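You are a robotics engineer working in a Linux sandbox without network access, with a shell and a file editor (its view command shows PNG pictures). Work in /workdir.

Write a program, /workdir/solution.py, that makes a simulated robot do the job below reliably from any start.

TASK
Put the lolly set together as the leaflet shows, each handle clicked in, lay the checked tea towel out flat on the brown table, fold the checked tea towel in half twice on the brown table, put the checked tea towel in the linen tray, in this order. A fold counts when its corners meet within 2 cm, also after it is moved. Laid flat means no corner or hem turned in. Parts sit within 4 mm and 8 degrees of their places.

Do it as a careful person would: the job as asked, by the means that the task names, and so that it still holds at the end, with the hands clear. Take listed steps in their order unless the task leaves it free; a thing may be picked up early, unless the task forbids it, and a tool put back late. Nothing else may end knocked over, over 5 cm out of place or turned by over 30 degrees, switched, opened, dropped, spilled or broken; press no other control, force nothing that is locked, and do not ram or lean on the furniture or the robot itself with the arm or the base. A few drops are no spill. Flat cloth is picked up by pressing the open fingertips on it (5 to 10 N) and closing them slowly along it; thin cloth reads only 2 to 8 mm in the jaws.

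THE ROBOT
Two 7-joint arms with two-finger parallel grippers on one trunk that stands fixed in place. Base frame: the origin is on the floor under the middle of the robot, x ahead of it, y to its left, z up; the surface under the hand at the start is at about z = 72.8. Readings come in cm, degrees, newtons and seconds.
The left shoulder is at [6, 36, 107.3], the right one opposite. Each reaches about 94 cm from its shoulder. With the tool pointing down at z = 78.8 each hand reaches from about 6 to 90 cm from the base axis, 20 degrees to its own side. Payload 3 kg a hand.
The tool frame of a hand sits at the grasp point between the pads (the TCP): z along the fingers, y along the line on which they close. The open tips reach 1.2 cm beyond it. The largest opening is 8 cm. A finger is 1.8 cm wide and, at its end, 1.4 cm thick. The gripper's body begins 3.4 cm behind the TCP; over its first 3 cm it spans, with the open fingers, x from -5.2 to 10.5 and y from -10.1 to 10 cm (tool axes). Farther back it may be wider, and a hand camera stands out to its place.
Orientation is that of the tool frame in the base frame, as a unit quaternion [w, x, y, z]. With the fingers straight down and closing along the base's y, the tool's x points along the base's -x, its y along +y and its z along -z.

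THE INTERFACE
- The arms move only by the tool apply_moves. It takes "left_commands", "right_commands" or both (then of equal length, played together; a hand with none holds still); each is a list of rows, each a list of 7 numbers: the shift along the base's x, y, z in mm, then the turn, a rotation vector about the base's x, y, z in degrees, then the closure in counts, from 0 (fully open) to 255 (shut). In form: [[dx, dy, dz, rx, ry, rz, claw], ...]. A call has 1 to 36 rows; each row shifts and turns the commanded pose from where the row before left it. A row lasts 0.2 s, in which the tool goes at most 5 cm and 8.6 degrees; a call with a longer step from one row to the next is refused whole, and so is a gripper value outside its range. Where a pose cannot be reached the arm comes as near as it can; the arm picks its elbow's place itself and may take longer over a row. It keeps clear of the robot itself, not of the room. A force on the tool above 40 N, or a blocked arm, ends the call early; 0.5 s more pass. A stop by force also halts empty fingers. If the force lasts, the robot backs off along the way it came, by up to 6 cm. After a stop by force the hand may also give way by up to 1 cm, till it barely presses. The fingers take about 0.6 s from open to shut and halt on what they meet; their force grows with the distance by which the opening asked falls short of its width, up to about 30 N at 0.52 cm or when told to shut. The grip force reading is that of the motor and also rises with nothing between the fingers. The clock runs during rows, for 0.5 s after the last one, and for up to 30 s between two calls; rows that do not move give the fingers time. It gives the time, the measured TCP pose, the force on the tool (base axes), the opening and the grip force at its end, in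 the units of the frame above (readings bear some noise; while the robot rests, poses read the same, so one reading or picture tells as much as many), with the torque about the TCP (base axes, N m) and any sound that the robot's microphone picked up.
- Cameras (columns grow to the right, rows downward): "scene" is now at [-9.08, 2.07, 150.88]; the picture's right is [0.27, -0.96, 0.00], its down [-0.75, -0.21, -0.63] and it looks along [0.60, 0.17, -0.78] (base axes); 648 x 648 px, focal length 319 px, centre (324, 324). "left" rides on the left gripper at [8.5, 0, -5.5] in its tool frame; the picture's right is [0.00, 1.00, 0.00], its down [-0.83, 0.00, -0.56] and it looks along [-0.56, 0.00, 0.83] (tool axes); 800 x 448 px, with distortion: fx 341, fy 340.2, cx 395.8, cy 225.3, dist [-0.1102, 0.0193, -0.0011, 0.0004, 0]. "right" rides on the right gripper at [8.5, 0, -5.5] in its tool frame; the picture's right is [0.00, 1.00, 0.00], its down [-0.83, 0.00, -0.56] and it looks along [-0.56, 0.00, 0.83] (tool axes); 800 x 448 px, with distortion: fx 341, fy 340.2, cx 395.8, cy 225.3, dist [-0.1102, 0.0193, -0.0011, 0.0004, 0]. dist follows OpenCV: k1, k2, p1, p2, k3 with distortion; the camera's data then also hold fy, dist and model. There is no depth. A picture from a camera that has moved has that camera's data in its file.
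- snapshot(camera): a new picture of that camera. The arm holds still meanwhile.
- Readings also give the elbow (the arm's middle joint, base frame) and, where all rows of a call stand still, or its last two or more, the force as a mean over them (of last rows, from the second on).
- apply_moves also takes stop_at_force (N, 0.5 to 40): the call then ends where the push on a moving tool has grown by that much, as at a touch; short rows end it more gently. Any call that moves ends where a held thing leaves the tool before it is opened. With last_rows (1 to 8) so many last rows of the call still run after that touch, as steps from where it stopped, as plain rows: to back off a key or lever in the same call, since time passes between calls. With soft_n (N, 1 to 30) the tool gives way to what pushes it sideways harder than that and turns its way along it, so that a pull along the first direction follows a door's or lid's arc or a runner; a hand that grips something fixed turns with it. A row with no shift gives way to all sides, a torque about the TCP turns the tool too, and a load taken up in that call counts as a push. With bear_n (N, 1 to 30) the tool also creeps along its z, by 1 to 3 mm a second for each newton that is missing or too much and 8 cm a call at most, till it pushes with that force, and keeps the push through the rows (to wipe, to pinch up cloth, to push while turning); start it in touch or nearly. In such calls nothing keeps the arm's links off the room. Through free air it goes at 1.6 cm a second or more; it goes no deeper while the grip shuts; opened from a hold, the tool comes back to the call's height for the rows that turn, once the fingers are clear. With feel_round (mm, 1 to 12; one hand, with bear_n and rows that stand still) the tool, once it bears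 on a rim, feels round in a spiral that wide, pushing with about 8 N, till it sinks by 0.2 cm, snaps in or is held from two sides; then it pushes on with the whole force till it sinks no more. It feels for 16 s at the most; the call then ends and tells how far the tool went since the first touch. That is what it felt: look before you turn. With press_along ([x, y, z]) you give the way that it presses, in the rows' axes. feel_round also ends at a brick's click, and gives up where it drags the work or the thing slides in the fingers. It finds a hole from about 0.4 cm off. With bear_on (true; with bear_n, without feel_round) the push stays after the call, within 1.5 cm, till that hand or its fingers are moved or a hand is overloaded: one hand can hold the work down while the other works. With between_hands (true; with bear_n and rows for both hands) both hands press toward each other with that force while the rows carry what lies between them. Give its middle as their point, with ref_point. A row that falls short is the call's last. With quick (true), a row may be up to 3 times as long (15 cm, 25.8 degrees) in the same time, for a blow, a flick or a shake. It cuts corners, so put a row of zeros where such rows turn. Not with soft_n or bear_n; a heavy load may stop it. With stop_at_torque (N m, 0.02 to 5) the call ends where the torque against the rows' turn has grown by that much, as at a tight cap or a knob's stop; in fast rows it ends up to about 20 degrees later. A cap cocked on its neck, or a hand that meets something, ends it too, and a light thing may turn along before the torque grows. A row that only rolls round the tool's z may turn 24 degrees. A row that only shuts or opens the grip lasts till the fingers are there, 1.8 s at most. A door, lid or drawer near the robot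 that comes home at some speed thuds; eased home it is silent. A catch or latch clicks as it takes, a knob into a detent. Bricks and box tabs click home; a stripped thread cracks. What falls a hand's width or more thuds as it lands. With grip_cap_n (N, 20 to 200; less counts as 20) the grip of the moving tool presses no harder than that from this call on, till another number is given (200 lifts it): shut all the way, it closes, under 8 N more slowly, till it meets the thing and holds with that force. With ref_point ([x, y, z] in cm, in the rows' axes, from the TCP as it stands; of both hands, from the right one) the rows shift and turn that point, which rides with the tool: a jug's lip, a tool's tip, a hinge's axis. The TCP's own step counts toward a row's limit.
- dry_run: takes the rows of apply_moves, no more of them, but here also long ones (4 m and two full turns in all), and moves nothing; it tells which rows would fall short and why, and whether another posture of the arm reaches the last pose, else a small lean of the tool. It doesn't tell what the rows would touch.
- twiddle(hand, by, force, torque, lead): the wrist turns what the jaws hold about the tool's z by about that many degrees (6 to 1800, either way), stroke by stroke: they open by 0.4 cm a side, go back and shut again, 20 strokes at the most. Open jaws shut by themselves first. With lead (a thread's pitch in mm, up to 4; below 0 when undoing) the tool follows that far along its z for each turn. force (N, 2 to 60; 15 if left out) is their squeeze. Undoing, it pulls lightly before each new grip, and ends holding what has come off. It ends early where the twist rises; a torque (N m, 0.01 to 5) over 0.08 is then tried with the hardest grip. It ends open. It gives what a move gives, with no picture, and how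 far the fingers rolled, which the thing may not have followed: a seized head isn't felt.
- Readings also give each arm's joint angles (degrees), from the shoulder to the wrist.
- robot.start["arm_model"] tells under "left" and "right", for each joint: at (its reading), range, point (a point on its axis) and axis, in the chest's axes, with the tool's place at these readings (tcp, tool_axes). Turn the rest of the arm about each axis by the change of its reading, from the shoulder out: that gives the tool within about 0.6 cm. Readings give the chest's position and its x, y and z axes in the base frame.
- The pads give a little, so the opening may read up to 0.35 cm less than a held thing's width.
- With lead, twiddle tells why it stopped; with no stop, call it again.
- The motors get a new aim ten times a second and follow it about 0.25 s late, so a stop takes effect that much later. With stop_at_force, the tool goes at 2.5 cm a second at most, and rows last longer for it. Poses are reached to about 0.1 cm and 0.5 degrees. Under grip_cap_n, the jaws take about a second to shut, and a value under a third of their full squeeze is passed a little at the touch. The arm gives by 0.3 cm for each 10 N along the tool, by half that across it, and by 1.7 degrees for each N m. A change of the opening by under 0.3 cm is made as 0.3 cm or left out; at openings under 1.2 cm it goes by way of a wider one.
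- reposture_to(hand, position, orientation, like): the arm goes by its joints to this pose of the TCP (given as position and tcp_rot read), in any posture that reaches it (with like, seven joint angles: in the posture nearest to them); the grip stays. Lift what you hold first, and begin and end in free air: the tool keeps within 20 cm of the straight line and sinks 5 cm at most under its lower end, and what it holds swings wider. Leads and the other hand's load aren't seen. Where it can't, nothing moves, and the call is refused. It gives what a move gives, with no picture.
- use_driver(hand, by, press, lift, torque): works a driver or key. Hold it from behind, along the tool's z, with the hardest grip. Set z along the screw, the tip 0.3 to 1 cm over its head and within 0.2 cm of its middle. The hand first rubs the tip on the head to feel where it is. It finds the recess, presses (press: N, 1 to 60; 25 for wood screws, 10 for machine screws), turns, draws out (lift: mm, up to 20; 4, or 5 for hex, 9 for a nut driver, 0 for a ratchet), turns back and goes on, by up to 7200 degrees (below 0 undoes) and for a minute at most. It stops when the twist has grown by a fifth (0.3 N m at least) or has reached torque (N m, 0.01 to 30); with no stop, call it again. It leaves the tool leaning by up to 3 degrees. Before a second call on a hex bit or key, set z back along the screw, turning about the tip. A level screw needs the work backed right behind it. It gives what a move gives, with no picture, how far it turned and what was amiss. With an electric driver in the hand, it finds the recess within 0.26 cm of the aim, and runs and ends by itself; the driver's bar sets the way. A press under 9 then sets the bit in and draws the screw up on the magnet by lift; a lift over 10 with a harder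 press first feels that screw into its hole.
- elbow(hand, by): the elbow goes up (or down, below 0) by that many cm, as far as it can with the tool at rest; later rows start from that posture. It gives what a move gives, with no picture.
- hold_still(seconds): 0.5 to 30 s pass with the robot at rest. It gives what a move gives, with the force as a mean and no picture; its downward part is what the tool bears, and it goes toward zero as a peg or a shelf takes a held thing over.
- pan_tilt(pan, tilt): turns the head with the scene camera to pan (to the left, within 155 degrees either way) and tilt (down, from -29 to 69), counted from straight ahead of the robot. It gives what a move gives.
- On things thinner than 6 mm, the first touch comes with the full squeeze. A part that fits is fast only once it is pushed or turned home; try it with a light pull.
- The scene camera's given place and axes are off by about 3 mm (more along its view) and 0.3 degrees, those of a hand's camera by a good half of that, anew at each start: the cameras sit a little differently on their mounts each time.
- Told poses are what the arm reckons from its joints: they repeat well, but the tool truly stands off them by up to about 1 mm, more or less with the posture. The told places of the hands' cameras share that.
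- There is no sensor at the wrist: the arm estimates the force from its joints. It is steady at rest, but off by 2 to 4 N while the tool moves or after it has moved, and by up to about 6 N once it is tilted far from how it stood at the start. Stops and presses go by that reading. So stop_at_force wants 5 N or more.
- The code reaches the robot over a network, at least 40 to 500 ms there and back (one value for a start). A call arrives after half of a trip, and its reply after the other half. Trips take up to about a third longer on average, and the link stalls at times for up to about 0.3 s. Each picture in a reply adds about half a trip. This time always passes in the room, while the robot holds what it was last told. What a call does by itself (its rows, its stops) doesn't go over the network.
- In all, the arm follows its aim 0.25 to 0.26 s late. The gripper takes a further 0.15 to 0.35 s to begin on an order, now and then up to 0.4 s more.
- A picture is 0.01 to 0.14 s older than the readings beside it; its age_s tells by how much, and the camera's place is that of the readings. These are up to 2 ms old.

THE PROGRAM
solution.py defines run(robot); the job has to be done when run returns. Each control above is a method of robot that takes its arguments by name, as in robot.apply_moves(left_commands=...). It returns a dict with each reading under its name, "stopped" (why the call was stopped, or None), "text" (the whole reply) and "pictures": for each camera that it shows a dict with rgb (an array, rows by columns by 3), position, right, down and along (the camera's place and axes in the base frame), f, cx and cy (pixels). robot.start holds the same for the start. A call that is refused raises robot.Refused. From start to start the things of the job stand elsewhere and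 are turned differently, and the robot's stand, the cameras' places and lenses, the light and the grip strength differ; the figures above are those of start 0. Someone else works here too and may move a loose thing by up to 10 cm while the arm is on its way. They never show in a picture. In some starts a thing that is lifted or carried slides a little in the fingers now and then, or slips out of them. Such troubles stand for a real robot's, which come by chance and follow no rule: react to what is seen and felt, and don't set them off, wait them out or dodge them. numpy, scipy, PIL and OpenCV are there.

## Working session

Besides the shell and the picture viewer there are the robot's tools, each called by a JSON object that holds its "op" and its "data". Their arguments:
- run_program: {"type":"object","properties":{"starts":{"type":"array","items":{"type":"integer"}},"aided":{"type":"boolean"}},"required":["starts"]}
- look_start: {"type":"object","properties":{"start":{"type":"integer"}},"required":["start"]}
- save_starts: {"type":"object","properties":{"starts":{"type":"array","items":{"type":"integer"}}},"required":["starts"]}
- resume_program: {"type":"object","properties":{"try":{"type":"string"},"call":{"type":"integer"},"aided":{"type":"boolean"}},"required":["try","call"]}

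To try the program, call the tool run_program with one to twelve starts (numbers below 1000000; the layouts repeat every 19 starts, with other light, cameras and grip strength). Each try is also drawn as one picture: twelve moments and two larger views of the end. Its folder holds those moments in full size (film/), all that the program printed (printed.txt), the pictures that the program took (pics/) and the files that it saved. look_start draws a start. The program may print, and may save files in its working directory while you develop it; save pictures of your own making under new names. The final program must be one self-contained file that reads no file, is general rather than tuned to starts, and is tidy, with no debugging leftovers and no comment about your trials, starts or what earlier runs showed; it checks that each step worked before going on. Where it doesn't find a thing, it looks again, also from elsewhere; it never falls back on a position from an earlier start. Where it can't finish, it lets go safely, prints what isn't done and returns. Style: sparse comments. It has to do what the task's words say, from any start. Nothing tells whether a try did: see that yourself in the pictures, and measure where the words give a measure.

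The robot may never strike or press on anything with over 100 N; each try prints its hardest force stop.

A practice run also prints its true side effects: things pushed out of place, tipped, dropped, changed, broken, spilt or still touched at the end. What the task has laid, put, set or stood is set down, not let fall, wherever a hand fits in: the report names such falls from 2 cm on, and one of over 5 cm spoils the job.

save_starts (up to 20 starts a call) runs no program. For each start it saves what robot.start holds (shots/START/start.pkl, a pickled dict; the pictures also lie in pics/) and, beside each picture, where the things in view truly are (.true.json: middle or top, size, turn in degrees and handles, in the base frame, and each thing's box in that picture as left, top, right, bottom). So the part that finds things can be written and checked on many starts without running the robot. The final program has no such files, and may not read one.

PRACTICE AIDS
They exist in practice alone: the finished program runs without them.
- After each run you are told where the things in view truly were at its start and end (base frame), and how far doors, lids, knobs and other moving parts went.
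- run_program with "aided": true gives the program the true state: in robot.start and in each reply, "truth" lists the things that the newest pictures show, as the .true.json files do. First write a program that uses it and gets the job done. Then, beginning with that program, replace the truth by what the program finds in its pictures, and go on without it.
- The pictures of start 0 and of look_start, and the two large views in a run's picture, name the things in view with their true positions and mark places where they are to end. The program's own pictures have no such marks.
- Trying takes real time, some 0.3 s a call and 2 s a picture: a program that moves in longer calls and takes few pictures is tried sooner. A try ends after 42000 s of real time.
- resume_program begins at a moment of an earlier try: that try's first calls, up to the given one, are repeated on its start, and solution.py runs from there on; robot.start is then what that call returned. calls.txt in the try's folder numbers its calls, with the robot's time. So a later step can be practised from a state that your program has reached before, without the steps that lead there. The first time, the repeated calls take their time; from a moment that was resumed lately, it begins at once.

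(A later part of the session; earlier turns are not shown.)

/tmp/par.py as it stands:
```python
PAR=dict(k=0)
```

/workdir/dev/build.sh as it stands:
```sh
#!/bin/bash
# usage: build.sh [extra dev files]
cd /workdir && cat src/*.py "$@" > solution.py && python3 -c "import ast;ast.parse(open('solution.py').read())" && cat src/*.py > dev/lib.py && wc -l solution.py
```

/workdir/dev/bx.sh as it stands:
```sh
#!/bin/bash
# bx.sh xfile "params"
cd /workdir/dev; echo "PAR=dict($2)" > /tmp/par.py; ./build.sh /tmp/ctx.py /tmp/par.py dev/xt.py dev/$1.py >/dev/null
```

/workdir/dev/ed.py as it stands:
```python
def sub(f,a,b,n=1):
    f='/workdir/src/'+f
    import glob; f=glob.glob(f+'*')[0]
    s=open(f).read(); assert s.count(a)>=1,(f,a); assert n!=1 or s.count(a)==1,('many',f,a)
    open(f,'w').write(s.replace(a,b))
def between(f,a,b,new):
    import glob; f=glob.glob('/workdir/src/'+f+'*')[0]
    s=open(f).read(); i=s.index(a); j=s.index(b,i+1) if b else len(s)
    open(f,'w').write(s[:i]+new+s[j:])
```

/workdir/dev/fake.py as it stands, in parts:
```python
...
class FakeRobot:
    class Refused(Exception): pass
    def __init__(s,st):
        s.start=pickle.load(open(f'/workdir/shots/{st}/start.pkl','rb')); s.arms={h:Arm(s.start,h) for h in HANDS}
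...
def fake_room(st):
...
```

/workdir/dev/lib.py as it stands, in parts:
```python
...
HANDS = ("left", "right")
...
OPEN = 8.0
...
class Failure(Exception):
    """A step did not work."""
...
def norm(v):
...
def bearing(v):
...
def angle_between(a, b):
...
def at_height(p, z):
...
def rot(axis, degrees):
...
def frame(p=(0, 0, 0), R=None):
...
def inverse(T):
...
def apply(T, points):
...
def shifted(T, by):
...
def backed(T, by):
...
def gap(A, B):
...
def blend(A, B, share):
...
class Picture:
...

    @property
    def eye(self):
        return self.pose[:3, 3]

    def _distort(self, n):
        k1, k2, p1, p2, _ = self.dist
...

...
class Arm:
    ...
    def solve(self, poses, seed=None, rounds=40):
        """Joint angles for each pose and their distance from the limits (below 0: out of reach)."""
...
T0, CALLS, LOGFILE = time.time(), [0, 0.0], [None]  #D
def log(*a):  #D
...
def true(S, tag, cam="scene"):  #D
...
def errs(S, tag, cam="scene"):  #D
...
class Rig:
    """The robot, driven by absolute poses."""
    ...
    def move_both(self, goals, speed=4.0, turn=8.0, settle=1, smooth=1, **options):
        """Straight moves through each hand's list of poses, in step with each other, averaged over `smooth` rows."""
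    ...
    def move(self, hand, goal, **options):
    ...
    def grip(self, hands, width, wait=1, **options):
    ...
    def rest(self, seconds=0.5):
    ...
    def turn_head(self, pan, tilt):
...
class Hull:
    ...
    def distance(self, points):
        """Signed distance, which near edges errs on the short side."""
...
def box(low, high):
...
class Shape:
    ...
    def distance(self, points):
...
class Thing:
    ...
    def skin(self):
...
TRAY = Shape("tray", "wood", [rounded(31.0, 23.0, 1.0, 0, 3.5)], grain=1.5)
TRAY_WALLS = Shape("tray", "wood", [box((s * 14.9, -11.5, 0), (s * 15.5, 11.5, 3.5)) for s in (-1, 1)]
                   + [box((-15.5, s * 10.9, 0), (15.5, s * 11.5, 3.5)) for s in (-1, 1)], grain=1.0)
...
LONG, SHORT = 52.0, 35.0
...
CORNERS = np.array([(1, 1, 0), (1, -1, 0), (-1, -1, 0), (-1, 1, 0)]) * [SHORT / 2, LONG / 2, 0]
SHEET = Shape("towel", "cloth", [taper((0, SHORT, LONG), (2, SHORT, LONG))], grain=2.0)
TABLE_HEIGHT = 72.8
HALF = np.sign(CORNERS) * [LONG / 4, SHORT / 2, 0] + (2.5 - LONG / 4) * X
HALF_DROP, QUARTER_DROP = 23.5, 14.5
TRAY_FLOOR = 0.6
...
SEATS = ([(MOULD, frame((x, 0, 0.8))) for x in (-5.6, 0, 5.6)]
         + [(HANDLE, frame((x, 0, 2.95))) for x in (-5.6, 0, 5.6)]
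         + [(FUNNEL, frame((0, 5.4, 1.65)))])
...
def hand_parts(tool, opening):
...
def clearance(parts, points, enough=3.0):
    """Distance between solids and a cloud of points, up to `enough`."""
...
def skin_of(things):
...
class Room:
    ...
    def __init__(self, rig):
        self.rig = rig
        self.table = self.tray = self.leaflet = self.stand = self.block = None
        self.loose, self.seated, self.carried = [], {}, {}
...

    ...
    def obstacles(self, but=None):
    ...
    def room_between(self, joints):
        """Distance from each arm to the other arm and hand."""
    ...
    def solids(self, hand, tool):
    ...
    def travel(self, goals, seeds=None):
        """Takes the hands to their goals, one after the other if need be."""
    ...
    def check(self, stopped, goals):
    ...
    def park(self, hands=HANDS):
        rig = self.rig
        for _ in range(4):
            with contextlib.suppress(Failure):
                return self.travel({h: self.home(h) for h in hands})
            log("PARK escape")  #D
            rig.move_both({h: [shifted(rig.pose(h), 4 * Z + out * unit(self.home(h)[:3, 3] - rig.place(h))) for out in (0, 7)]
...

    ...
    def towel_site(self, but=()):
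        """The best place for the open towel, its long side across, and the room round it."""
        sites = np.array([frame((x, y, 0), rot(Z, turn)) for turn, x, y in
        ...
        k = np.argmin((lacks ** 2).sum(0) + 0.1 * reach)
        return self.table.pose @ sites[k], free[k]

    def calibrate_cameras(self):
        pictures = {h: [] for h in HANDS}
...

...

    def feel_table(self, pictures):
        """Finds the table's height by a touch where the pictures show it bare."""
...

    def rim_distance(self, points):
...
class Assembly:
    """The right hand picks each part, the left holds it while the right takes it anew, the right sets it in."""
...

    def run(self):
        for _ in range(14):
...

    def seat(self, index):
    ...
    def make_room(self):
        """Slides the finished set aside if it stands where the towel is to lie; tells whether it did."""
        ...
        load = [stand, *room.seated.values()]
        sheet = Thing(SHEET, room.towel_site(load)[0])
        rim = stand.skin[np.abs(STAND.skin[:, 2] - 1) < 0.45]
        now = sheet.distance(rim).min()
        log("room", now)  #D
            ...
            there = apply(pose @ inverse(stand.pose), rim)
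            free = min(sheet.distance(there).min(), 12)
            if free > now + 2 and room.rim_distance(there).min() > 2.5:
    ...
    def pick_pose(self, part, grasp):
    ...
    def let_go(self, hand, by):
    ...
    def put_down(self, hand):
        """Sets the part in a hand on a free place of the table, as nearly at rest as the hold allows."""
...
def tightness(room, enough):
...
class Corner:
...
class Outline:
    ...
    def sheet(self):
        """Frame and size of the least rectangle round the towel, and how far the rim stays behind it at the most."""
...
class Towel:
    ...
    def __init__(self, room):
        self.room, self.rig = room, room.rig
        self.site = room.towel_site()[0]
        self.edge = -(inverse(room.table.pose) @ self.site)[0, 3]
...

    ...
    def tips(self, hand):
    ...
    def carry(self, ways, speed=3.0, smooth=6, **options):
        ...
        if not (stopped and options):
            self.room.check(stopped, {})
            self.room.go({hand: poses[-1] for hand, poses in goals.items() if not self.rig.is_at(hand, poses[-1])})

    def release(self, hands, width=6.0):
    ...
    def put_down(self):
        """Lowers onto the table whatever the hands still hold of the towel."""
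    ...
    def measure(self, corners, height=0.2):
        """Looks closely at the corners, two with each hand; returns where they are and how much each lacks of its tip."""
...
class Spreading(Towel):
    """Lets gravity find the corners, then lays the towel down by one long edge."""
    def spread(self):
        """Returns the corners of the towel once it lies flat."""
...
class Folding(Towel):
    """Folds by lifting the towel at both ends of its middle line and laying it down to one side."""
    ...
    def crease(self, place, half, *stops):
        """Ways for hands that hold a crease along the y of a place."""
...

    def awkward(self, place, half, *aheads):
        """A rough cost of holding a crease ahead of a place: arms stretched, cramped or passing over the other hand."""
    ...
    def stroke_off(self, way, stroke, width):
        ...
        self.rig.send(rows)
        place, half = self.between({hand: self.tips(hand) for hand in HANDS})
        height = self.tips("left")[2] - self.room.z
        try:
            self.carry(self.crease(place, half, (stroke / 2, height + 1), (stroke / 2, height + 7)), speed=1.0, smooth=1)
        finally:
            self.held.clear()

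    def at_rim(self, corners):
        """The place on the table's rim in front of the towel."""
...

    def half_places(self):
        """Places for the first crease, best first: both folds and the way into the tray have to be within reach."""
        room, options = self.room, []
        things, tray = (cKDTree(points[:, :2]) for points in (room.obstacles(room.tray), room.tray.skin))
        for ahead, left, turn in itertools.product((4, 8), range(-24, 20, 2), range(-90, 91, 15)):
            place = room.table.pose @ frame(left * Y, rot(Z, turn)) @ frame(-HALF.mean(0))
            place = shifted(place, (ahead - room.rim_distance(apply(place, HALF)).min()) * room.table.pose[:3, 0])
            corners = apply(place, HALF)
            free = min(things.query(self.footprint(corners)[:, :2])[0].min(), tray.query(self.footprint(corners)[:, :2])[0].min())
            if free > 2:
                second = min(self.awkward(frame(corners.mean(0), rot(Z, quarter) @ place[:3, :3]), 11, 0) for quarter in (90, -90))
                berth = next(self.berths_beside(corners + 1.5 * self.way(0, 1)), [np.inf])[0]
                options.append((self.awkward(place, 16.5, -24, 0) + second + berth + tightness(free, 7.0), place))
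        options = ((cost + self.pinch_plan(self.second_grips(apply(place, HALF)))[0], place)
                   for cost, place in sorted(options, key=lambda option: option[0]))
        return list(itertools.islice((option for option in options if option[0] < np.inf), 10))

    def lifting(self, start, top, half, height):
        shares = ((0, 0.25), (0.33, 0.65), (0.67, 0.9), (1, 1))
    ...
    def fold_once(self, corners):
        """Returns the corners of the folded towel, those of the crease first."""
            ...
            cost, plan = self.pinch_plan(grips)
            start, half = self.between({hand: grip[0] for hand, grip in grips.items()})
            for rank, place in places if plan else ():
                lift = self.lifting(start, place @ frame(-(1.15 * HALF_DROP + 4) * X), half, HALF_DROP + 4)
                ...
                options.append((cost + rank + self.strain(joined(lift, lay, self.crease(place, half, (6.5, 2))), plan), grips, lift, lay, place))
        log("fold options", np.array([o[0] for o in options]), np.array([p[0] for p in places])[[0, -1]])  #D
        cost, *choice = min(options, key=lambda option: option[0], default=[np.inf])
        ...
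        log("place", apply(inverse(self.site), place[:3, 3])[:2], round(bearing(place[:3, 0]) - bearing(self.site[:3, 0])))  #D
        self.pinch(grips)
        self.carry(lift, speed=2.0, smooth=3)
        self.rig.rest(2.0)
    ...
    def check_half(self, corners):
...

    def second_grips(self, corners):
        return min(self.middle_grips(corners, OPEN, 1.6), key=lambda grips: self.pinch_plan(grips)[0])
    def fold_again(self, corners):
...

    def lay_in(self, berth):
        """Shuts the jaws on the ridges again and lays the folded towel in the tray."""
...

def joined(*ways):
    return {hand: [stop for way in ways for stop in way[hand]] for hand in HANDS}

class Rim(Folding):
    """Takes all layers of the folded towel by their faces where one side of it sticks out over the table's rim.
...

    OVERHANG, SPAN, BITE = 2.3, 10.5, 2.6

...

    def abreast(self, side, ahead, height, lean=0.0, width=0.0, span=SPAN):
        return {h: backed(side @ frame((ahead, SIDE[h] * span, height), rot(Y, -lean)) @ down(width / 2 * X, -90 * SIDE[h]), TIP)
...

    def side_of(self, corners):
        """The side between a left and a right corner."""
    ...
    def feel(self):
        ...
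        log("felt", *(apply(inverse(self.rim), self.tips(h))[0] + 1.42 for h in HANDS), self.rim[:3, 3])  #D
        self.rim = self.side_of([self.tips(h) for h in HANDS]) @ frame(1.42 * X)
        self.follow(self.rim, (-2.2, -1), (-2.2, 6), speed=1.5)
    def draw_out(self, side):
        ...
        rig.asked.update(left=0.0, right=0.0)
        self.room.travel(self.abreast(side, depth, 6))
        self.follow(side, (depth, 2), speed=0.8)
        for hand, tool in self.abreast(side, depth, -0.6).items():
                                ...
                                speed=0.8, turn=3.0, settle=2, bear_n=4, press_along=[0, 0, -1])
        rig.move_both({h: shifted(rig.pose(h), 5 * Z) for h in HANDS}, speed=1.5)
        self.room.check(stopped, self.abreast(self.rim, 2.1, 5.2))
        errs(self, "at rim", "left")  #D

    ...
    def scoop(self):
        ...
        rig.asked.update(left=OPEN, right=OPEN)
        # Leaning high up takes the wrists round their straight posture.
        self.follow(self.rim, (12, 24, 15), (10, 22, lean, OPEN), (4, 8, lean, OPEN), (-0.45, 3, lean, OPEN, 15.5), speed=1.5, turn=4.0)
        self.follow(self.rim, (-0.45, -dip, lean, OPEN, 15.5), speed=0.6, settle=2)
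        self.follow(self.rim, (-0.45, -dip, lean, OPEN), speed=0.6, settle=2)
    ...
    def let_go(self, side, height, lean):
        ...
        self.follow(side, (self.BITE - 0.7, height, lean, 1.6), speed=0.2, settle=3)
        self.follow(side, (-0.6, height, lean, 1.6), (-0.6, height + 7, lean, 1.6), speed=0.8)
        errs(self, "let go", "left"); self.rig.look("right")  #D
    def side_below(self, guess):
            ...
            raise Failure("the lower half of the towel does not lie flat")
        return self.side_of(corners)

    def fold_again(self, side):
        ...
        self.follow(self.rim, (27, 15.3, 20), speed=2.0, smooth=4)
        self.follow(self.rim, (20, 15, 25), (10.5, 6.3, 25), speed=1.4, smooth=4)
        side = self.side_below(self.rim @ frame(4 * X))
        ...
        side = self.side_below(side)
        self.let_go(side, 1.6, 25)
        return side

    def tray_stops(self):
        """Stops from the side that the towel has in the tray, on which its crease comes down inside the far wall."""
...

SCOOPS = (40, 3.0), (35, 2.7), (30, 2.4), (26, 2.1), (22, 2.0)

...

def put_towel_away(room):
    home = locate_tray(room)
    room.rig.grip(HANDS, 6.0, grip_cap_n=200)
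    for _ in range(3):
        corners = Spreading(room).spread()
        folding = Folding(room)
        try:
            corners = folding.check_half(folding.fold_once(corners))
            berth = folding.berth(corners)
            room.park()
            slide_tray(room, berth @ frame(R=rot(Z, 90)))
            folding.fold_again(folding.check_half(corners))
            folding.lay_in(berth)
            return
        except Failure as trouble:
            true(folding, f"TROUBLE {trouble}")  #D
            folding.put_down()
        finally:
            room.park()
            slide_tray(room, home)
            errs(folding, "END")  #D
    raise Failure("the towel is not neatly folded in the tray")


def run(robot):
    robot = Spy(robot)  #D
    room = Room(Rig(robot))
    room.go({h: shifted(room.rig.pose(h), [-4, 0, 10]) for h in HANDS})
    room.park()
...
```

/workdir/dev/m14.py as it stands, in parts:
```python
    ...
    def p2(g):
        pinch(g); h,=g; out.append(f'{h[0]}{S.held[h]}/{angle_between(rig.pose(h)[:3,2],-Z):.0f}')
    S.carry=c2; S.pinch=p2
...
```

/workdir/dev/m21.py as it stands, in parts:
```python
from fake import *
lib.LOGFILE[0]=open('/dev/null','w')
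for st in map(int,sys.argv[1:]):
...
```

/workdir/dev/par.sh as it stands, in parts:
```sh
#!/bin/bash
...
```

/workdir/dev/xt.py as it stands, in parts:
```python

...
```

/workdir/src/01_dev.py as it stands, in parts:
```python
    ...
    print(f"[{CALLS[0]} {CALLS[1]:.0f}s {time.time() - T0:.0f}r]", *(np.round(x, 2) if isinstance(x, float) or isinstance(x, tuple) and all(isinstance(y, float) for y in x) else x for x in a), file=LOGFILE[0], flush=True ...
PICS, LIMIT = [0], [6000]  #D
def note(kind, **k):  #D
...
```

```bash
cd /workdir/dev; cat > e.py <<'E'
from ed import *
# room: rim site
sub('18','''    def calibrate_cameras(self):''','''    def rim_site(self, but=()):
        """The place on the table's rim, in front of the robot, behind which there is room for the towel folded once."""
        front = apply(inverse(self.table.pose), 15 * X)[1]
        sites = [self.table.pose @ frame((-1.2, front + left, 0)) for left in range(16)]
        points = skin_of(t for t in self.things() if t not in but)
        lacks = [max(4.5 - Thing(LANE, site).distance(points).min(), 0) for site in sites]
        return sites[np.argmin(np.square(lacks) + np.arange(16))]

    def calibrate_cameras(self):''')
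sub('18','self.table = self.tray = self.leaflet = self.stand = self.block = None','self.table = self.rim = self.tray = self.leaflet = self.stand = self.block = None')
sub('12','''TABLE_HEIGHT = 72.8''','''LANE = Shape("half", "cloth", [box((0, -LONG / 4, 0), (SHORT, LONG / 4, 2))], grain=2.0)
PACKET = Shape("quarter", "cloth", [box((0, -LONG / 4, 0), (SHORT / 2, LONG / 4, 2))], grain=2.0)
TABLE_HEIGHT = 72.8''')
sub('12','HALF_DROP, QUARTER_DROP = 23.5, 14.5','HALF_DROP = 23.5')
sub('22','''        sheet = Thing(SHEET, room.towel_site(load)[0])
''','''        sheet, lane = Thing(SHEET, room.towel_site(load)), Thing(LANE, room.rim_site(load))
''')
sub('22','now = sheet.distance(rim).min()','now = min(sheet.distance(rim).min(), lane.distance(rim).min() + 3)')
sub('22','free = min(sheet.distance(there).min(), 12)','free = min(sheet.distance(there).min(), lane.distance(there).min() + 3, 12)')
sub('18','return self.table.pose @ sites[k], free[k]','return self.table.pose @ sites[k]')
sub('18',', its long side across, and the room round it.',', its long side across.')
sub('32','room.towel_site()[0]','room.towel_site()')
# folding
between('34','    def between(','    def awkward','')
between('34','    def at_rim','    def lifting','''    def half_places(self):
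        """Places for the first crease, best first: the towel has to slide from there to the rim."""
        room, options = self.room, []
        things, lane = cKDTree(room.obstacles()[:, :2]), LANE.skin[LANE.skin[:, 2] < 0.1]
        for ahead, left, turn in itertools.product((3, 7), range(-4, 36, 2), range(-90, 91, 15)):
            place = room.rim @ frame(left * Y, rot(Z, turn)) @ frame(-HALF.mean(0))
            place = shifted(place, (ahead - room.rim_distance(apply(place, HALF)).min()) * room.rim[:3, 0])
            side = self.near_end(apply(place, HALF))
            free = [things.query(apply(blend(side, room.rim, share), lane)[:, :2])[0].min() for share in (0, 0.25, 0.5, 0.75)]
            cost = self.awkward(place, 16.5, -24, 0) + self.awkward(side, 10.5, 4) + norm(np.divide(gap(side, room.rim), (60, 60))) ** 2
            options.append((cost + tightness(free[0] - 2, 5.0) + tightness(min(free) - 0.5, 2.0), place))
        return [option for option in sorted(options, key=lambda option: option[0])[:12] if option[0] < np.inf]

    def near_end(self, corners):
        return min((midway(*corners[[2, 1]]), midway(*corners[[0, 3]])), key=lambda side: gap(side, self.room.rim)[1])

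''')
sub('34','''        place, half = self.between({hand: self.tips(hand) for hand in HANDS})
        height = self.tips("left")[2] - self.room.z
        try:
            self.carry(self.crease(place, half, (stroke / 2, height + 1), (stroke / 2, height + 7)), speed=1.0, smooth=1)
        finally:
            self.held.clear()
''','''        left, right = map(self.tips, HANDS)
        with contextlib.suppress(Failure):
            self.carry(self.crease(midway(left, right), norm(left - right) / 2, (stroke / 2, 1)), speed=1.0, smooth=1, settle=0)
        self.held.clear()
        self.rig.move_both({hand: shifted(backed(self.rig.pose(hand), 3), 3 * Z) for hand in HANDS}, speed=1.0)
''')
sub('34','''            start, half = self.between({hand: grip[0] for hand, grip in grips.items()})
''','''            start, half = midway(grips["left"][0], grips["right"][0]), norm(grips["left"][0] - grips["right"][0]) / 2
''')
sub('34','''        self.pinch(grips)
        self.carry(lift''','''        # The lower layer comes out a little short when the crease rolls over.
        ahead = np.cross(grips["right"][1], Z)
        self.pinch({hand: (spot + FOLD_BIAS * ahead, *rest) for hand, (spot, *rest) in grips.items()})
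        self.carry(lift''')
sub('12','HALF_DROP = 23.5','HALF_DROP, FOLD_BIAS = 23.5, 0.3')
between('34','    def second_grips','def joined','''
def midway(left, right):
    """The level frame in the middle between two points, with its y toward the first."""
    return frame((left + right) / 2, rot(Z, bearing(left - right) - 90))


''')
# rim
sub('35','class Rim(Folding):','class Rim(Towel):')
between('35','    def __init__','    def abreast','''    @property
    def rim(self):
        return self.room.rim

''')
between('35','    def side_of','    def feel','')
sub('35','''        rig = self.rig
        rig.asked.update(left=0.0, right=0.0)
        self.room.travel(self.abreast(self.rim, -4, 6))''','''        rig, self.room.rim = self.rig, self.room.rim_site()
        rig.asked.update(left=0.0, right=0.0)
        self.room.travel(self.abreast(self.rim, -4, 6))''')
sub('35','self.rim = self.side_of([self.tips(h) for h in HANDS]) @ frame(1.42 * X)','self.room.rim = midway(*(at_height(self.tips(h), self.room.z) for h in HANDS)) @ frame(1.42 * X)')
sub('35','return self.side_of(corners)','return midway(*corners)')
sub('35','''        self.room.travel(self.abreast(side, depth, 6))
''','''        self.room.travel(self.abreast(side, depth, 10))
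        side = self.side_below(side)
''')
sub('35','OVERHANG, SPAN, BITE = 2.3, 10.5, 2.6','OVERHANG, SPAN, BITE = 2.5, 10.5, 3.1')
between('35','        self.follow(self.rim, (20, 15, 25)','        self.let_go(side, 1.6, 25)','''        self.follow(self.rim, (20, 15, 25), (12.5, 10, 25), speed=1.4, smooth=4)
        side = self.side_below(self.rim @ frame(3 * X))
        self.follow(side, (6.2, 7.6, 25), (4.2, 4.5, 25), speed=0.8, smooth=2)
        side = self.side_below(side)
''')
between('35','    def tray_stops','SCOOPS =','''    def berth(self, side):
        """The nearest place for the tray at which both hands reach into it; its x runs across the tray."""
        room, now, options = self.room, self.room.tray.pose, []
        things = room.obstacles(room.tray)
        taken = np.vstack([things[things[:, 2] < room.z + 1], apply(side, PACKET.skin)])
        kept = np.vstack([taken, apply(self.rim, PACKET.skin * [0.6, 1.25, 1] - 3 * X)])
        for ahead, left, turn in itertools.product(range(12, 40, 2), range(0, 50, 2), range(-20, 91, 10)):
            place = self.rim @ frame((ahead, left, 0), rot(Z, turn))
            pose = min((place @ frame(R=rot(Z, quarter)) for quarter in (90, -90)), key=lambda p: gap(p, now)[1])
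            overhang = max(-room.rim_distance(apply(pose, TRAY.corners)).min(), 0)
            if overhang < 3 and clearance([Thing(TRAY, pose)], kept) > 2.5 \\
                    and clearance([Thing(TRAY, blend(now, pose, share)) for share in (0.25, 0.5, 0.75)], taken) > 1.5:
                options.append(((sum(gap(pose, now)) + abs(turn)) / 100 + (overhang / 3) ** 2, place))
        tools = [[self.abreast(place @ self.IN_TRAY, *stop) for stop in self.TRAY_STOPS] for _, place in options]
        costs, joints = np.array([cost for cost, _ in options]), {}
        for hand, arm in self.rig.arms.items() if options else ():
            angles, slack = arm.solve([[stop[hand] for stop in stops] for stops in tools])
            joints[hand], slack = angles.reshape(len(tools), -1, 7), slack.reshape(len(tools), -1).min(1)
            costs += np.where(slack < 4, np.inf, np.maximum(20 - slack, 0) / 15)
        for k in np.argsort(costs)[:np.isfinite(costs).sum()]:
            if all(clearance(hand_parts(stop["left"], 1.6) + hand_parts(stop["right"], 1.6), things) > 2
                   and room.room_between({h: joints[h][k, n] for h in HANDS}) > 2 for n, stop in enumerate(tools[k])):
                log("berth", costs[k], apply(inverse(self.rim), options[k][1][:3, 3])[:2], round(gap(options[k][1], self.rim)[1]))  #D
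                return options[k][1]
        raise Failure("there is no place for the tray within both arms' reach")

    def lay_in(self, side, berth):
        tray = min((self.room.tray.pose @ frame(R=rot(Z, quarter)) for quarter in (90, -90)), key=lambda place: gap(place, berth)[1])
        self.draw_out(side)
        self.scoop()
        side, (over, inside, *along, last) = tray @ self.IN_TRAY, self.TRAY_STOPS
        errs(self, "up")  #D
        self.follow(blend(self.rim, side, 0.5), over, speed=2.0, turn=4.0, smooth=2)
        self.follow(side, over, speed=2.0, turn=4.0, smooth=3)
        self.rig.rest(2.0)
        self.follow(side, inside, speed=0.8, smooth=2, settle=4)
        errs(self, "inside")  #D
        self.follow(side, *along, speed=1.5, smooth=3)
        errs(self, "along", "left")  #D
        self.let_go(side, *last[1:])


''')
sub('35','''    OVERHANG, SPAN, BITE = 2.5, 10.5, 3.1
''','''    OVERHANG, SPAN, BITE = 2.5, 10.5, 3.1
    IN_TRAY = frame(-7.8 * X)
    TRAY_STOPS = (13, 22, 15), (15.5, 16.5, 15), (12.5, 12.3, 20), (5, 4.2, 22), (BITE, 1.9, 22)
''')
sub('35','(-0.6, height, lean, 1.6), (-0.6, height + 7, lean, 1.6)','(0, height, lean, 1.6), (-0.6, height + 2, lean, 1.6), (1, height + 9, lean, 1.6)')
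between('90','def put_towel_away','def run(','''def put_towel_away(room):
    home, rim = locate_tray(room), Rim(room)
    room.rig.grip(HANDS, 0.0, grip_cap_n=200)
    rim.feel()
    for _ in range(3):
        corners = Spreading(room).spread()
        folding = Folding(room)
        try:
            side = rim.fold_again(folding.near_end(folding.check_half(folding.fold_once(corners))))
            berth = rim.berth(side)
            room.park()
            errs(rim, "FOLD2")  #D
            slide_tray(room, berth @ frame(R=rot(Z, 90)))
            rim.lay_in(side, berth)
            return
        except Failure as trouble:
            true(folding, f"TROUBLE {trouble}")  #D
            folding.put_down()
            rim.put_down()
        finally:
            room.park()
            errs(rim, "TRAY")  #D
            slide_tray(room, home)
            errs(rim, "END")  #D
    raise Failure("the towel is not neatly folded in the tray")


''')
E
python3 e.py; ./build.sh; cat > m15.py <<'E'
from fake import *
lib.LOGFILE[0]=open('/dev/null','w')
lib.tell=lib.true=lib.errs=lambda *a:None; lib.PAR={}
class O:
    def __init__(s,*a): pass
    def corner_like(s,tip,inward,w): return Corner(tip,inward,90)
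    def span(s,c,d): return c.tip+d*c.inward,5
    def square(s,t,i): return t
    def reach(s,t,i): return 0
lib.Outline=O
def pr(s,h,g,*a): s.move(h,g); return False
Rig.probe=pr
lib.locate_tray=lambda room:room.park()
def take(s,hand,part,grasp,joints):
    s.room.travel({hand:backed(s.pick_pose(part,grasp),10)},{hand:joints}); s.rig.move(hand,s.pick_pose(part,grasp)); s.room.carried[hand]=part.shape,inverse(part.pose)@s.rig.pose(hand)
Assembly.take=take
for st in map(int,sys.argv[1:]):
    t0=time.time()
    room=fake_room(st); room.loose=[]; rig=room.rig; rig.robot.floor={h:.2 for h in HANDS}; out=[]
    A=Assembly(room); room.seated={k:Thing(s,A.seat(k)) for k,(s,_) in enumerate(SEATS)}
    for _ in range(3):
        if not A.make_room(): break
        out.append('M'); room.park()
    room.tray=Thing(TRAY_WALLS,room.tray.pose); home=room.tray.pose; room.rim=room.rim_site()
    S=Folding(room); R=Rim(room); out.append(f'rim{room.rim[:2,3].round()} free {Thing(LANE,room.rim).distance(room.stand.skin).min():.0f},{Thing(LANE,room.rim).distance(room.block.skin).min():.0f},{Thing(SHEET,S.site).distance(room.stand.skin).min():.0f}')
    lib.log=lambda *a: setattr(lib,'LAST',a) or out.append(' '.join(str(np.round(x,1) if not isinstance(x,(str,list)) else x) for x in a)) if a[0] in('berth','PARK escape') or a[0]=='fold options' and min(a[1],default=9e9)>1e9 else None
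    pinch=S.pinch; carry=S.carry; follow=R.follow
    rb=lambda:room.room_between({x:rig.joints(x) for x in HANDS})
    ln=lambda:'/'.join(f'{angle_between(rig.pose(h)[:3,2],-Z):.0f}' for h in HANDS)
    def p2(g):
        pinch(g); out.append(f'P{ln()}<{rb():.0f}>')
    def c2(*a,**k):
        carry(*a,**k); out.append((ln() if ln()!='0/0' else '')+(f'<{rb():.0f}>' if rb()<4 else '.'))
    def f2(*a,**k):
        follow(*a,**k); c=min(clearance(room.solids(h,rig.pose(h)),room.obstacles(room.tray)) for h in HANDS)
        if c<2.5 or rb()<2: out.append(f'!{a[-1][:2]}{c:.1f}<{rb():.0f}>')
    S.pinch=p2; S.carry=c2; R.follow=f2
    try:
        c,_=Spreading(room).measure(apply(S.site,CORNERS))
        side=S.near_end(S.check_half(S.fold_once(c))); out.append(f'slide{np.round(gap(side,room.rim))}'); side=R.fold_again(side); b=R.berth(side); room.park(); slide_tray(room,b@frame(R=rot(Z,90)))
        R.lay_in(side,b); room.park(); slide_tray(room,home)
    except Failure as e:
        import traceback; out.append('FAIL '+str(e)[:20]+str([f.name for f in traceback.extract_tb(e.__traceback__)][1:])+str([rig.place(h).round() for h in HANDS]))
    print(st,' '.join(out),round(time.time()-t0),flush=True)
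E
./par.sh m15.py
```

```text
2621 solution.py
0 M rim[36.  5.] free 14,4,12 P0/0<3> 0/12. . . slide[13. 30.] FAIL a hand did not get t['fold_again', 'draw_out', 'check'][array([36., 16., 78.]), array([40., -5., 78.])] 21
1 M rim[40. -4.] free 18,8,13 P12/24<4> 12/0. 0/25. 0/40. slide[ 9. 15.] FAIL a hand did not get t['fold_again', 'draw_out', 'check'][array([44.,  6., 79.]), array([ 41., -15.,  79.])] 21
2 M rim[35.  0.] free 25,15,13 P0/0<3> 0/12<4> 12/0. 25/0. slide[ 8. 15.] FAIL a hand did not get t['fold_again', 'draw_out', 'check'][array([37., 11., 79.]), array([ 37., -10.,  79.])] 21
3 M rim[36.  4.] free 22,16,12 P0/12<6> . . 12/0. slide[11. 30.] FAIL a hand did not get t['fold_again', 'draw_out', 'check'][array([36., 15., 78.]), array([40., -6., 78.])] 21
4 M rim[33. -4.] free 19,6,12 P0/0<4> . . PARK escape slide[11. 15.] FAIL a hand did not get t['fold_again', 'draw_out', 'check'][array([38.,  6., 78.]), array([ 33., -15.,  78.])] 23
5 M rim[30. -3.] free 18,10,14 P0/0<9> . . . slide[10. 15.] FAIL a hand did not get t['fold_again', 'draw_out', 'check'][array([34.,  7., 78.]), array([ 30., -14.,  78.])] 20
6 M rim[33.  6.] free 13,4,12 P0/12<6> <3> . 12/0. slide[11. 30.] FAIL a hand did not get t['fold_again', 'draw_out', 'check'][array([33., 17., 79.]), array([37., -4., 79.])] 13
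7 rim[41. -4.] free 30,22,13 P12/0<3> 12/0<4> 0/12. 0/25. slide[ 8. 15.] FAIL a hand did not get t['fold_again', 'draw_out', 'check'][array([45.,  6., 78.]), array([ 41., -15.,  78.])] 12
8 M rim[34. -0.] free 27,20,12 P0/0<4> 0/12. 12/0. 25/0. slide[ 8. 15.] FAIL a hand did not get t['fold_again', 'draw_out', 'check'][array([36., 10., 78.]), array([ 36., -11.,  78.])] 20
9 rim[26. -0.] free 29,22,11 P0/0<4> . . 0/12. slide[11. 15.] FAIL a hand did not get t['fold_again', 'draw_out', 'check'][array([28., 10., 78.]), array([ 28., -11.,  78.])] 20
10 rim[36. 15.] free 28,4,25 P0/12<5> <3> . 12/0. slide[12. 30.] FAIL a hand did not get t['fold_again', 'draw_out', 'check'][array([36., 26., 79.]), array([41.,  5., 79.])] 12
11 M rim[33.  4.] free 23,11,12 P0/0<6> . . . slide[11. 30.] FAIL a hand did not get t['fold_again', 'draw_out', 'check'][array([33., 15., 79.]), array([38., -5., 79.])] 20
12 M rim[43. -6.] free 28,18,13 P12/0<3> 12/0<3> 0/12. slide[ 8. 15.] FAIL a hand did not get t['fold_again', 'draw_out', 'check'][array([47.,  4., 79.]), array([ 43., -17.,  79.])] 14
13 M rim[40.  3.] free 18,8,12 P0/12<4> <3> 12/0. 25/0. slide[11. 30.] FAIL a hand did not get t['fold_again', 'draw_out', 'check'][array([41., 13., 79.]), array([43., -8., 79.])] 21
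14 M rim[40. -5.] free 30,21,12 P12/0<5> 12/0. 0/12. 0/25. slide[ 8. 15.] FAIL a hand did not get t['fold_again', 'draw_out', 'check'][array([44.,  5., 78.]), array([ 40., -16.,  78.])] 14
15 M rim[40. -6.] free 21,10,13 P12/12<3> 12/0. 0/12. 0/25. slide[ 9. 15.] FAIL a hand did not get t['fold_again', 'draw_out', 'check'][array([44.,  4., 78.]), array([ 40., -16.,  78.])] 14
16 M rim[38. -2.] free 16,4,13 P12/35<3> 12/0<4> 0/12. slide[6. 0.] FAIL a hand did not get t['fold_again', 'draw_out', 'check'][array([43.,  8., 78.]), array([ 38., -12.,  78.])] 22
17 M rim[38.  3.] free 14,4,13 P0/12<5> 0/12. . 40/0. slide[12. 30.] FAIL a hand did not get t['fold_again', 'draw_out', 'check'][array([39., 14., 78.]), array([42., -7., 78.])] 14
18 M rim[39. -5.] free 35,24,12 P24/0<6> 12/0. 0/12. 0/25. slide[ 8. 15.] FAIL a hand did not get t['fold_again', 'draw_out', 'check'][array([43.,  5., 79.]), array([ 40., -15.,  79.])] 14
```

```bash
cd /workdir/dev; cat > e.py <<'E'
from ed import *
sub('34','spot + FOLD_BIAS * ahead','spot - FOLD_BIAS * ahead')
sub('35','''        rig.move_both({h: shifted(rig.pose(h), 5 * Z) for h in HANDS}, speed=1.5)
        self.room.check(stopped, self.abreast(self.rim, 2.1, 5.2))
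''','''        self.room.check(stopped, {})
        self.follow(self.rim, (2.1, 6), speed=1.5)
''')
E
python3 e.py; ./build.sh; ./par.sh m15.py | sed 's/.*slide/slide/'
```

```text
2621 solution.py
slide[13. 30.] FAIL there is no place fo['berth'][array([38., 16., 85.]), array([42., -4., 85.])] 29
slide[ 9. 15.] berth 0.9 [20. 34.] 0 33
slide[ 8. 15.] berth 1.0 [36. 14.] 0 33
slide[11. 30.] FAIL there is no place fo['berth'][array([38., 15., 84.]), array([42., -6., 84.])] 29
slide[11. 15.] berth 0.9 [26. 36.] 0 !(5, 4.2)3.0<2> 35
slide[10. 15.] berth 0.9 [28. 36.] 0 !(5, 4.2)3.0<2> 32
slide[11. 30.] FAIL there is no place fo['berth'][array([35., 17., 86.]), array([39., -4., 86.])] 21
slide[ 8. 15.] berth 1.0 [22. 32.] 0 22
slide[ 8. 15.] berth 1.1 [34. 18.] 10 31
slide[11. 15.] berth 1.0 [28. 26.] 40 29
slide[12. 30.] FAIL there is no place fo['berth'][array([38., 26., 85.]), array([43.,  6., 85.])] 19
slide[11. 30.] berth 1.9 [36.  8.] 0 !(15.5, 16.5)2.0<7> 31
slide[ 8. 15.] berth 0.8 [14. 36.] 0 !(5, 4.2)3.0<2> 25
slide[11. 30.] FAIL there is no place fo['berth'][array([43., 14., 85.]), array([45., -7., 85.])] 29
slide[ 8. 15.] berth 0.9 [22. 32.] 0 24
slide[ 9. 15.] berth 0.9 [20. 36.] 0 !(5, 4.2)3.0<2> 25
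slide[6. 0.] berth 1.0 [22. 32.] 0 !(5, 4.2)3.0<2> 33
slide[12. 30.] FAIL there is no place fo['berth'][array([41., 14., 85.]), array([44., -6., 85.])] 21
slide[ 8. 15.] berth 0.9 [18. 36.] 0 !(5, 4.2)3.0<2> 24
```

```bash
cd /workdir/dev; cat > m22.py <<'E'
from fake import *
lib.LOGFILE[0]=open('/dev/null','w')
ST=eval(sys.argv[1])
for st in map(int,sys.argv[2:]):
    room=fake_room(st); room.loose=[]; room.stand=None; room.rim=room.rim_site(); R=Rim(room); rig=room.rig; side=room.rim@frame(2*X)
    things = room.obstacles(room.tray)
    taken = np.vstack([things[things[:, 2] < room.z + 1], apply(side, PACKET.skin)])
    kept = np.vstack([taken, apply(R.rim, PACKET.skin * [0.6, 1.25, 1] - 3 * X)])
    for turn in (-20,0,20,40,60,80):
        row=[]
        for ahead in (12,18,24,30,34,38):
            for left in range(0,50):
                place=R.rim@frame((ahead,left,0),rot(Z,turn)); pose=place@frame(R=rot(Z,90))
                if clearance([Thing(TRAY,pose)],kept)>2.5: break
            J={};s={}
            for h in HANDS: J[h],s[h]=rig.arms[h].solve([R.abreast(place@R.IN_TRAY,*t)[h] for t in ST])
            rb=[room.room_between({h:J[h][k] for h in HANDS}) for k in range(len(ST))]
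            row.append(f"{ahead},{left}:"+' '.join(f'{h[0]}{min(s[h]):.0f}@{np.argmin(s[h])}' for h in HANDS)+f' b{min(rb):.0f}@{np.argmin(rb)}'+'*'*int(room.rim_distance(apply(pose, TRAY.corners)).min()<-3))
        print(st,turn,' | '.join(row))
E
python3 m22.py "Rim.TRAY_STOPS" 13 10;  python3 m22.py "(11, 22, 35), (14.5, 16.5, 35), (12, 12.3, 35), (5, 4.2, 22), (3.1, 1.9, 22)" 13 10
```

```text
13 -20 12,34:l12@4 r40@1 b-2@2* | 18,33:l18@4 r22@1 b-2@2 | 24,31:l23@4 r-4@1 b-1@3 | 30,29:l29@4 r-13@1 b-1@3 | 34,27:l33@4 r-17@1 b-0@4 | 38,15:l37@4 r-11@1 b2@4
13 0 12,35:l0@4 r22@1 b-1@2 | 18,35:l8@4 r-8@1 b2@2 | 24,32:l14@4 r-14@1 b4@2 | 30,32:l21@4 r-24@1 b5@3 | 34,13:l28@4 r-8@1 b7@2 | 38,13:l33@4 r-16@1 b7@3
13 20 12,38:l-12@4 r-12@1 b6@3* | 18,34:l3@4 r-15@1 b7@3 | 24,34:l11@4 r-25@1 b7@3 | 30,26:l20@4 r-24@1 b7@3 | 34,15:l33@4 r-19@1 b7@3 | 38,13:l40@4 r-25@1 b7@4
13 40 12,35:l12@0 r-15@1 b7@3* | 18,35:l23@0 r-25@1 b7@3 | 24,30:l32@2 r-28@1 b6@4 | 30,23:l41@3 r-29@1 b4@4 | 34,18:l49@3 r-31@1 b3@4 | 38,16:l52@4 r-37@1 b4@4
13 60 12,33:l8@0 r-20@1 b2@4* | 18,31:l19@0 r-27@1 b2@4 | 24,27:l29@2 r-31@1 b1@4 | 30,24:l41@2 r-38@1 b1@4 | 34,21:l49@3 r-42@1 b0@4 | 38,19:l58@3 r-48@1 b0@4
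13 80 12,30:l6@1 r-22@1 b-1@4* | 18,29:l17@1 r-30@1 b-2@3 | 24,28:l28@1 r-39@1 b-3@4 | 30,26:l39@1 r-47@1 b-4@4 | 34,25:l48@1 r-53@1 b-3@4 | 38,23:l57@1 r-58@1 b-4@2
10 -20 12,34:l-40@4 r-9@1 b-1@2* | 18,33:l-14@3 r-16@1 b1@2 | 24,31:l20@3 r-23@1 b3@4 | 30,29:l27@4 r-30@1 b5@3 | 34,27:l30@4 r-35@1 b6@4 | 38,0:l30@4 r-12@1 b5@3
10 0 12,35:l-19@3 r-17@1 b-2@4 | 18,35:l7@4 r-26@1 b4@2 | 24,32:l11@4 r-31@1 b6@2 | 30,32:l17@4 r-42@1 b8@3 | 34,1:l23@4 r-12@1 b7@4 | 38,7:l24@4 r-26@1 b7@4
10 20 12,38:l-17@4 r-30@1 b4@2* | 18,34:l-9@4 r-33@1 b6@4 | 24,34:l4@4 r-43@1 b7@4 | 30,26:l10@4 r-42@1 b7@3 | 34,15:l19@4 r-36@1 b7@4 | 38,5:l31@4 r-33@1 b7@4
10 40 12,35:l-24@4 r-34@1 b5@3* | 18,35:l-12@4 r-43@1 b6@3 | 24,30:l23@0 r-46@1 b8@4 | 30,23:l32@2 r-47@1 b7@4 | 34,18:l37@3 r-48@1 b6@2 | 38,13:l44@3 r-50@1 b6@2
10 60 12,33:l0@0 r-39@1 b4@4* | 18,31:l9@0 r-45@1 b4@4 | 24,27:l18@0 r-49@1 b4@4 | 30,24:l28@2 r-56@1 b3@0 | 34,21:l35@2 r-59@1 b2@2 | 38,19:l42@3 r-65@1 b1@2
10 80 12,30:l-16@1 r-40@1 b-1@4* | 18,29:l6@1 r-49@1 b-1@4 | 24,28:l16@1 r-57@1 b-1@2 | 30,26:l26@2 r-65@1 b-2@3 | 34,25:l34@2 r-71@1 b-4@3 | 38,23:l41@2 r-76@1 b-5@4
13 -20 12,34:l-16@2 r42@4 b-2@0* | 18,33:l0@2 r36@1 b-2@0 | 24,31:l13@2 r23@1 b-2@2 | 30,29:l29@4 r-3@1 b-2@2 | 34,27:l33@4 r-7@1 b-1@0 | 38,15:l36@2 r17@1 b2@2
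13 0 12,35:l-12@2 r43@1 b-2@1 | 18,35:l8@4 r25@1 b-2@0 | 24,32:l14@4 r8@1 b-2@0 | 30,32:l21@2 r-12@1 b3@0 | 34,13:l27@2 r32@1 b7@4 | 38,13:l32@2 r1@1 b7@2
13 20 12,38:l-12@4 r23@1 b5@1* | 18,34:l3@4 r14@1 b6@2 | 24,34:l11@4 r-9@1 b6@2 | 30,26:l20@4 r-8@1 b7@0 | 34,15:l33@4 r-2@1 b7@2 | 38,13:l40@4 r-9@1 b7@0
13 40 12,35:l7@0 r16@1 b7@1* | 18,35:l17@0 r-9@1 b7@3 | 24,30:l27@0 r-11@1 b6@4 | 30,23:l39@0 r-13@1 b4@4 | 34,18:l48@0 r-17@1 b3@4 | 38,16:l52@4 r-23@1 b4@4
13 60 12,33:l4@0 r-4@1 b2@2* | 18,31:l15@0 r-11@1 b2@4 | 24,27:l27@0 r-18@1 b1@0 | 30,24:l39@0 r-25@1 b1@4 | 34,21:l48@0 r-29@1 b0@4 | 38,19:l58@0 r-35@1 b0@4
13 80 12,30:l9@1 r-8@1 b-1@1* | 18,29:l20@1 r-18@1 b-3@0 | 24,28:l30@1 r-28@1 b-4@2 | 30,26:l42@1 r-36@1 b-4@4 | 34,25:l50@1 r-43@1 b-3@4 | 38,23:l59@4 r-48@1 b-4@1
10 -20 12,34:l-40@4 r-4@0 b-3@0* | 18,33:l-14@3 r-11@1 b-1@0 | 24,31:l1@2 r-17@1 b-0@0 | 30,29:l12@2 r-23@1 b3@0 | 34,27:l22@2 r-27@1 b4@0 | 38,0:l29@2 r14@1 b4@0
10 0 12,35:l-35@2 r-7@1 b-2@0 | 18,35:l-18@2 r-16@1 b1@0 | 24,32:l11@4 r-21@1 b2@0 | 30,32:l17@4 r-31@1 b5@0 | 34,1:l23@2 r21@1 b7@4 | 38,7:l24@2 r-14@1 b7@4
10 20 12,38:l-17@4 r-18@1 b2@0* | 18,34:l-9@4 r-20@1 b6@4 | 24,34:l4@4 r-30@1 b7@4 | 30,26:l10@4 r-28@1 b7@2 | 34,15:l19@4 r-22@1 b7@4 | 38,5:l31@4 r-19@1 b7@4
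10 40 12,35:l-24@4 r-20@1 b4@1* | 18,35:l-12@4 r-29@1 b6@3 | 24,30:l18@0 r-32@1 b8@4 | 30,23:l27@0 r-33@1 b7@4 | 34,18:l34@0 r-34@1 b6@1 | 38,13:l42@0 r-36@1 b5@1
10 60 12,33:l-30@0 r-25@1 b4@2* | 18,31:l3@0 r-31@1 b4@4 | 24,27:l14@0 r-36@1 b3@1 | 30,24:l25@0 r-43@1 b2@2 | 34,21:l33@0 r-47@1 b2@4 | 38,19:l41@0 r-53@1 b1@1
10 80 12,30:l-17@0 r-28@1 b-2@2* | 18,29:l6@0 r-37@1 b-1@2 | 24,28:l16@0 r-46@1 b-1@1 | 30,26:l28@0 r-55@1 b-4@1 | 34,25:l35@0 r-61@1 b-5@2 | 38,23:l43@1 r-66@1 b-5@4
```

```bash
cd /workdir/dev; cat > e.py <<'E'
from ed import *
sub('35','(13, 22, 15), (15.5, 16.5, 15), (12.5, 12.3, 20)','(12, 22, 35), (14.5, 16.3, 35), (12, 12.3, 35)')
sub('35','def berth(self, side):','def berth(self):')
sub('35','apply(side, PACKET.skin)])','apply(self.rim, PACKET.skin - self.OVERHANG * X)])')
sub('35','def lay_in(self, side, berth):','def lay_in(self, berth):')
sub('35','''        self.draw_out(side)
        self.scoop()
        side, (over''','''        self.scoop()
        side, (over''')
sub('35','range(12, 40, 2), range(0, 50, 2), range(-20, 91, 10)','range(12, 40, 2), range(-4, 44, 2), range(-30, 41, 10)')
sub('35','''        # Leaning high up takes the wrists round their straight posture.
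        self.follow(self.rim, (12, 24, 15), (10, 22, lean, OPEN)''','''        # Leaning high up takes the wrists round their straight posture.
        self.room.travel(self.abreast(self.rim, 12, 25, 10))
        self.follow(self.rim, (10, 22, lean, OPEN)''')
sub('90','''            berth = rim.berth(side)
            room.park()
''','''            rim.draw_out(side)
            room.park()
            berth = rim.berth()
''')
sub('90','rim.lay_in(side, berth)','rim.lay_in(berth)')
E
python3 e.py; sed -i 's/b=R.berth(side)/R.draw_out(side); b=R.berth()/; s/R.lay_in(side,b)/R.lay_in(b)/' m15.py; ./build.sh; ./par.sh m15.py | sed -E 's/ .*slide/ slide/'
```

```text
2622 solution.py
0 slide[13. 30.] berth 1.3 [34. 20.] 10 31
1 slide[ 9. 15.] berth 0.9 [26. 32.] 0 32
2 slide[ 8. 15.] berth 0.8 [20. 34.] 30 30
3 slide[11. 30.] berth 1.0 [24. 26.] 30 30
4 slide[11. 15.] berth 0.9 [32. 32.] 0 33
5 slide[10. 15.] berth 0.9 [30. 38.] 10 30
6 slide[11. 30.] berth 1.1 [38. 16.] 10 23
7 slide[ 8. 15.] berth 1.0 [22. 36.] 10 22
8 slide[ 8. 15.] berth 0.9 [20. 36.] 30 30
9 slide[11. 15.] berth 0.9 [30. 32.] 40 29
10 slide[12. 30.] berth 1.3 [36.  2.] 20 !(12, 22)3.0<-2> !(14.5, 16.3)3.0<-1> !(5, 4.2)3.0<-2> !(3.1, 1.9)3.0<-2> !(2.4000000000000004, 1.9)3.0<-2> !(1, 10.9)3.0<-2> 22
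11 slide[11. 30.] berth 0.9 [28. 20.] 30 31
12 slide[ 8. 15.] berth 0.8 [18. 38.] 10 23
13 slide[11. 30.] berth 1.1 [30. 22.] 0 30
14 slide[ 8. 15.] berth 0.8 [28. 34.] 0 23
15 slide[ 9. 15.] berth 0.9 [28. 34.] 0 23
16 slide[6. 0.] berth 1.0 [30. 30.] 0 31
17 slide[12. 30.] berth 1.1 [32. 22.] 10 22
18 slide[ 8. 15.] berth 0.9 [26. 32.] 0 24
```

```bash
cd /workdir/dev; sed -i 's/^PICS, LIMIT = \[0\], \[6000\]  #D/PICS, LIMIT, PAR = [0], [9000], {}  #D/' ../src/01_dev.py; cat > x25b.py <<'E'
def experiment(room,rig):
    global SCOOPS; SCOOPS=SCOOPS[PAR.get('k',0):]
    locate_tray(room); S=Rim(room); a,b,n=half_corners(S)
    S.feel(); S.site=S.rim; rig.turn_head(10,58)
    side=S.fold_again(midway(b,b+25.8*n)); S.draw_out(side); room.park(); errs(S,'FOLD2')
    b=S.berth(); slide_tray(room,b@frame(R=rot(Z,90)))
    S.lay_in(b); room.park(); errs(S,'END')
E
cat xu.py x25b.py > x25.py; ./bx.sh x25 "k=0,limit=1500"
```

```text
(no output)
```

{"op": "resume_program", "data": {"try": "074_start13", "call": 512, "aided": true}}

```text
start 13: the program ran to its end; ended at 1348 s after 109 calls; force stops 0; side effects: none; picture: runs/084_start13/film.png
truly, at the start (base frame, cm): lolly stand middle [63.2, -24.7, 75.1], turned -84.0 degrees; filling funnel middle [46.2, -9.8, 75.7], turned -95.0 degrees; lolly mould middle [55.9, -9.8, 76.6], turned -90.0 degrees; lolly mould middle [51.9, -18.6, 76.6], turned -96.0 degrees; lolly mould middle [50.9, -37.4, 76.6], turned -78.0 degrees; lolly handle middle [54.1, 0.1, 74.6], turned 65.0 degrees; lolly handle middle [62.6, -42.0, 74.6], turned 114.0 degrees; lolly handle middle [68.7, -7.9, 74.6], turned 146.0 degrees; checked tea towel middle [65.1, 17.1, 75.1], its own corners [[56.9, 12.7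, 73.1], [64.3, 4.2, 74.3], [75.3, 28.1, 73.1], [60.7, 28.8, 73.2]], 25% lying open; brown table top [74.2, 15.3, 73.0], turned -84.0 degrees; tray top [60.6, 60.0, 73.6], turned -95.0 degrees; drying block middle [75.0, -23.3, 74.5], turned -84.0 degrees; lolly set leaflet middle [95.6, -16.6, 86.2], turned -72.0 degrees
truly, at the end (base frame, cm): lolly stand middle [62.9, -34.7, 75.1], turned -84.0 degrees; filling funnel middle [66.6, -34.2, 77.3], turned -95.0 degrees; lolly mould middle [62.0, -40.4, 77.4], turned -84.0 degrees; lolly mould middle [60.6, -29.2, 77.4], turned -84.0 degrees; lolly mould middle [61.3, -34.8, 77.4], turned -84.0 degrees; lolly handle middle [60.6, -29.2, 80.3], turned 96.0 degrees; lolly handle middle [62.0, -40.4, 80.3], turned 96.0 degrees; lolly handle middle [61.3, -34.8, 80.3], turned 96.0 degrees; checked tea towel middle [54.9, 38.1, 74.1], its own corners [[43.9, 47.6, 74.4], [43.2, 46.7, 74.9], [43.0, 46.2, 74.9], [44.1, 47.4, 74.7]], 25% lying open; brown table top [74.2, 15.3, 73.0], turned -84.0 degrees; tray top [55.8, 37.9, 73.6], turned -163.0 degrees
```

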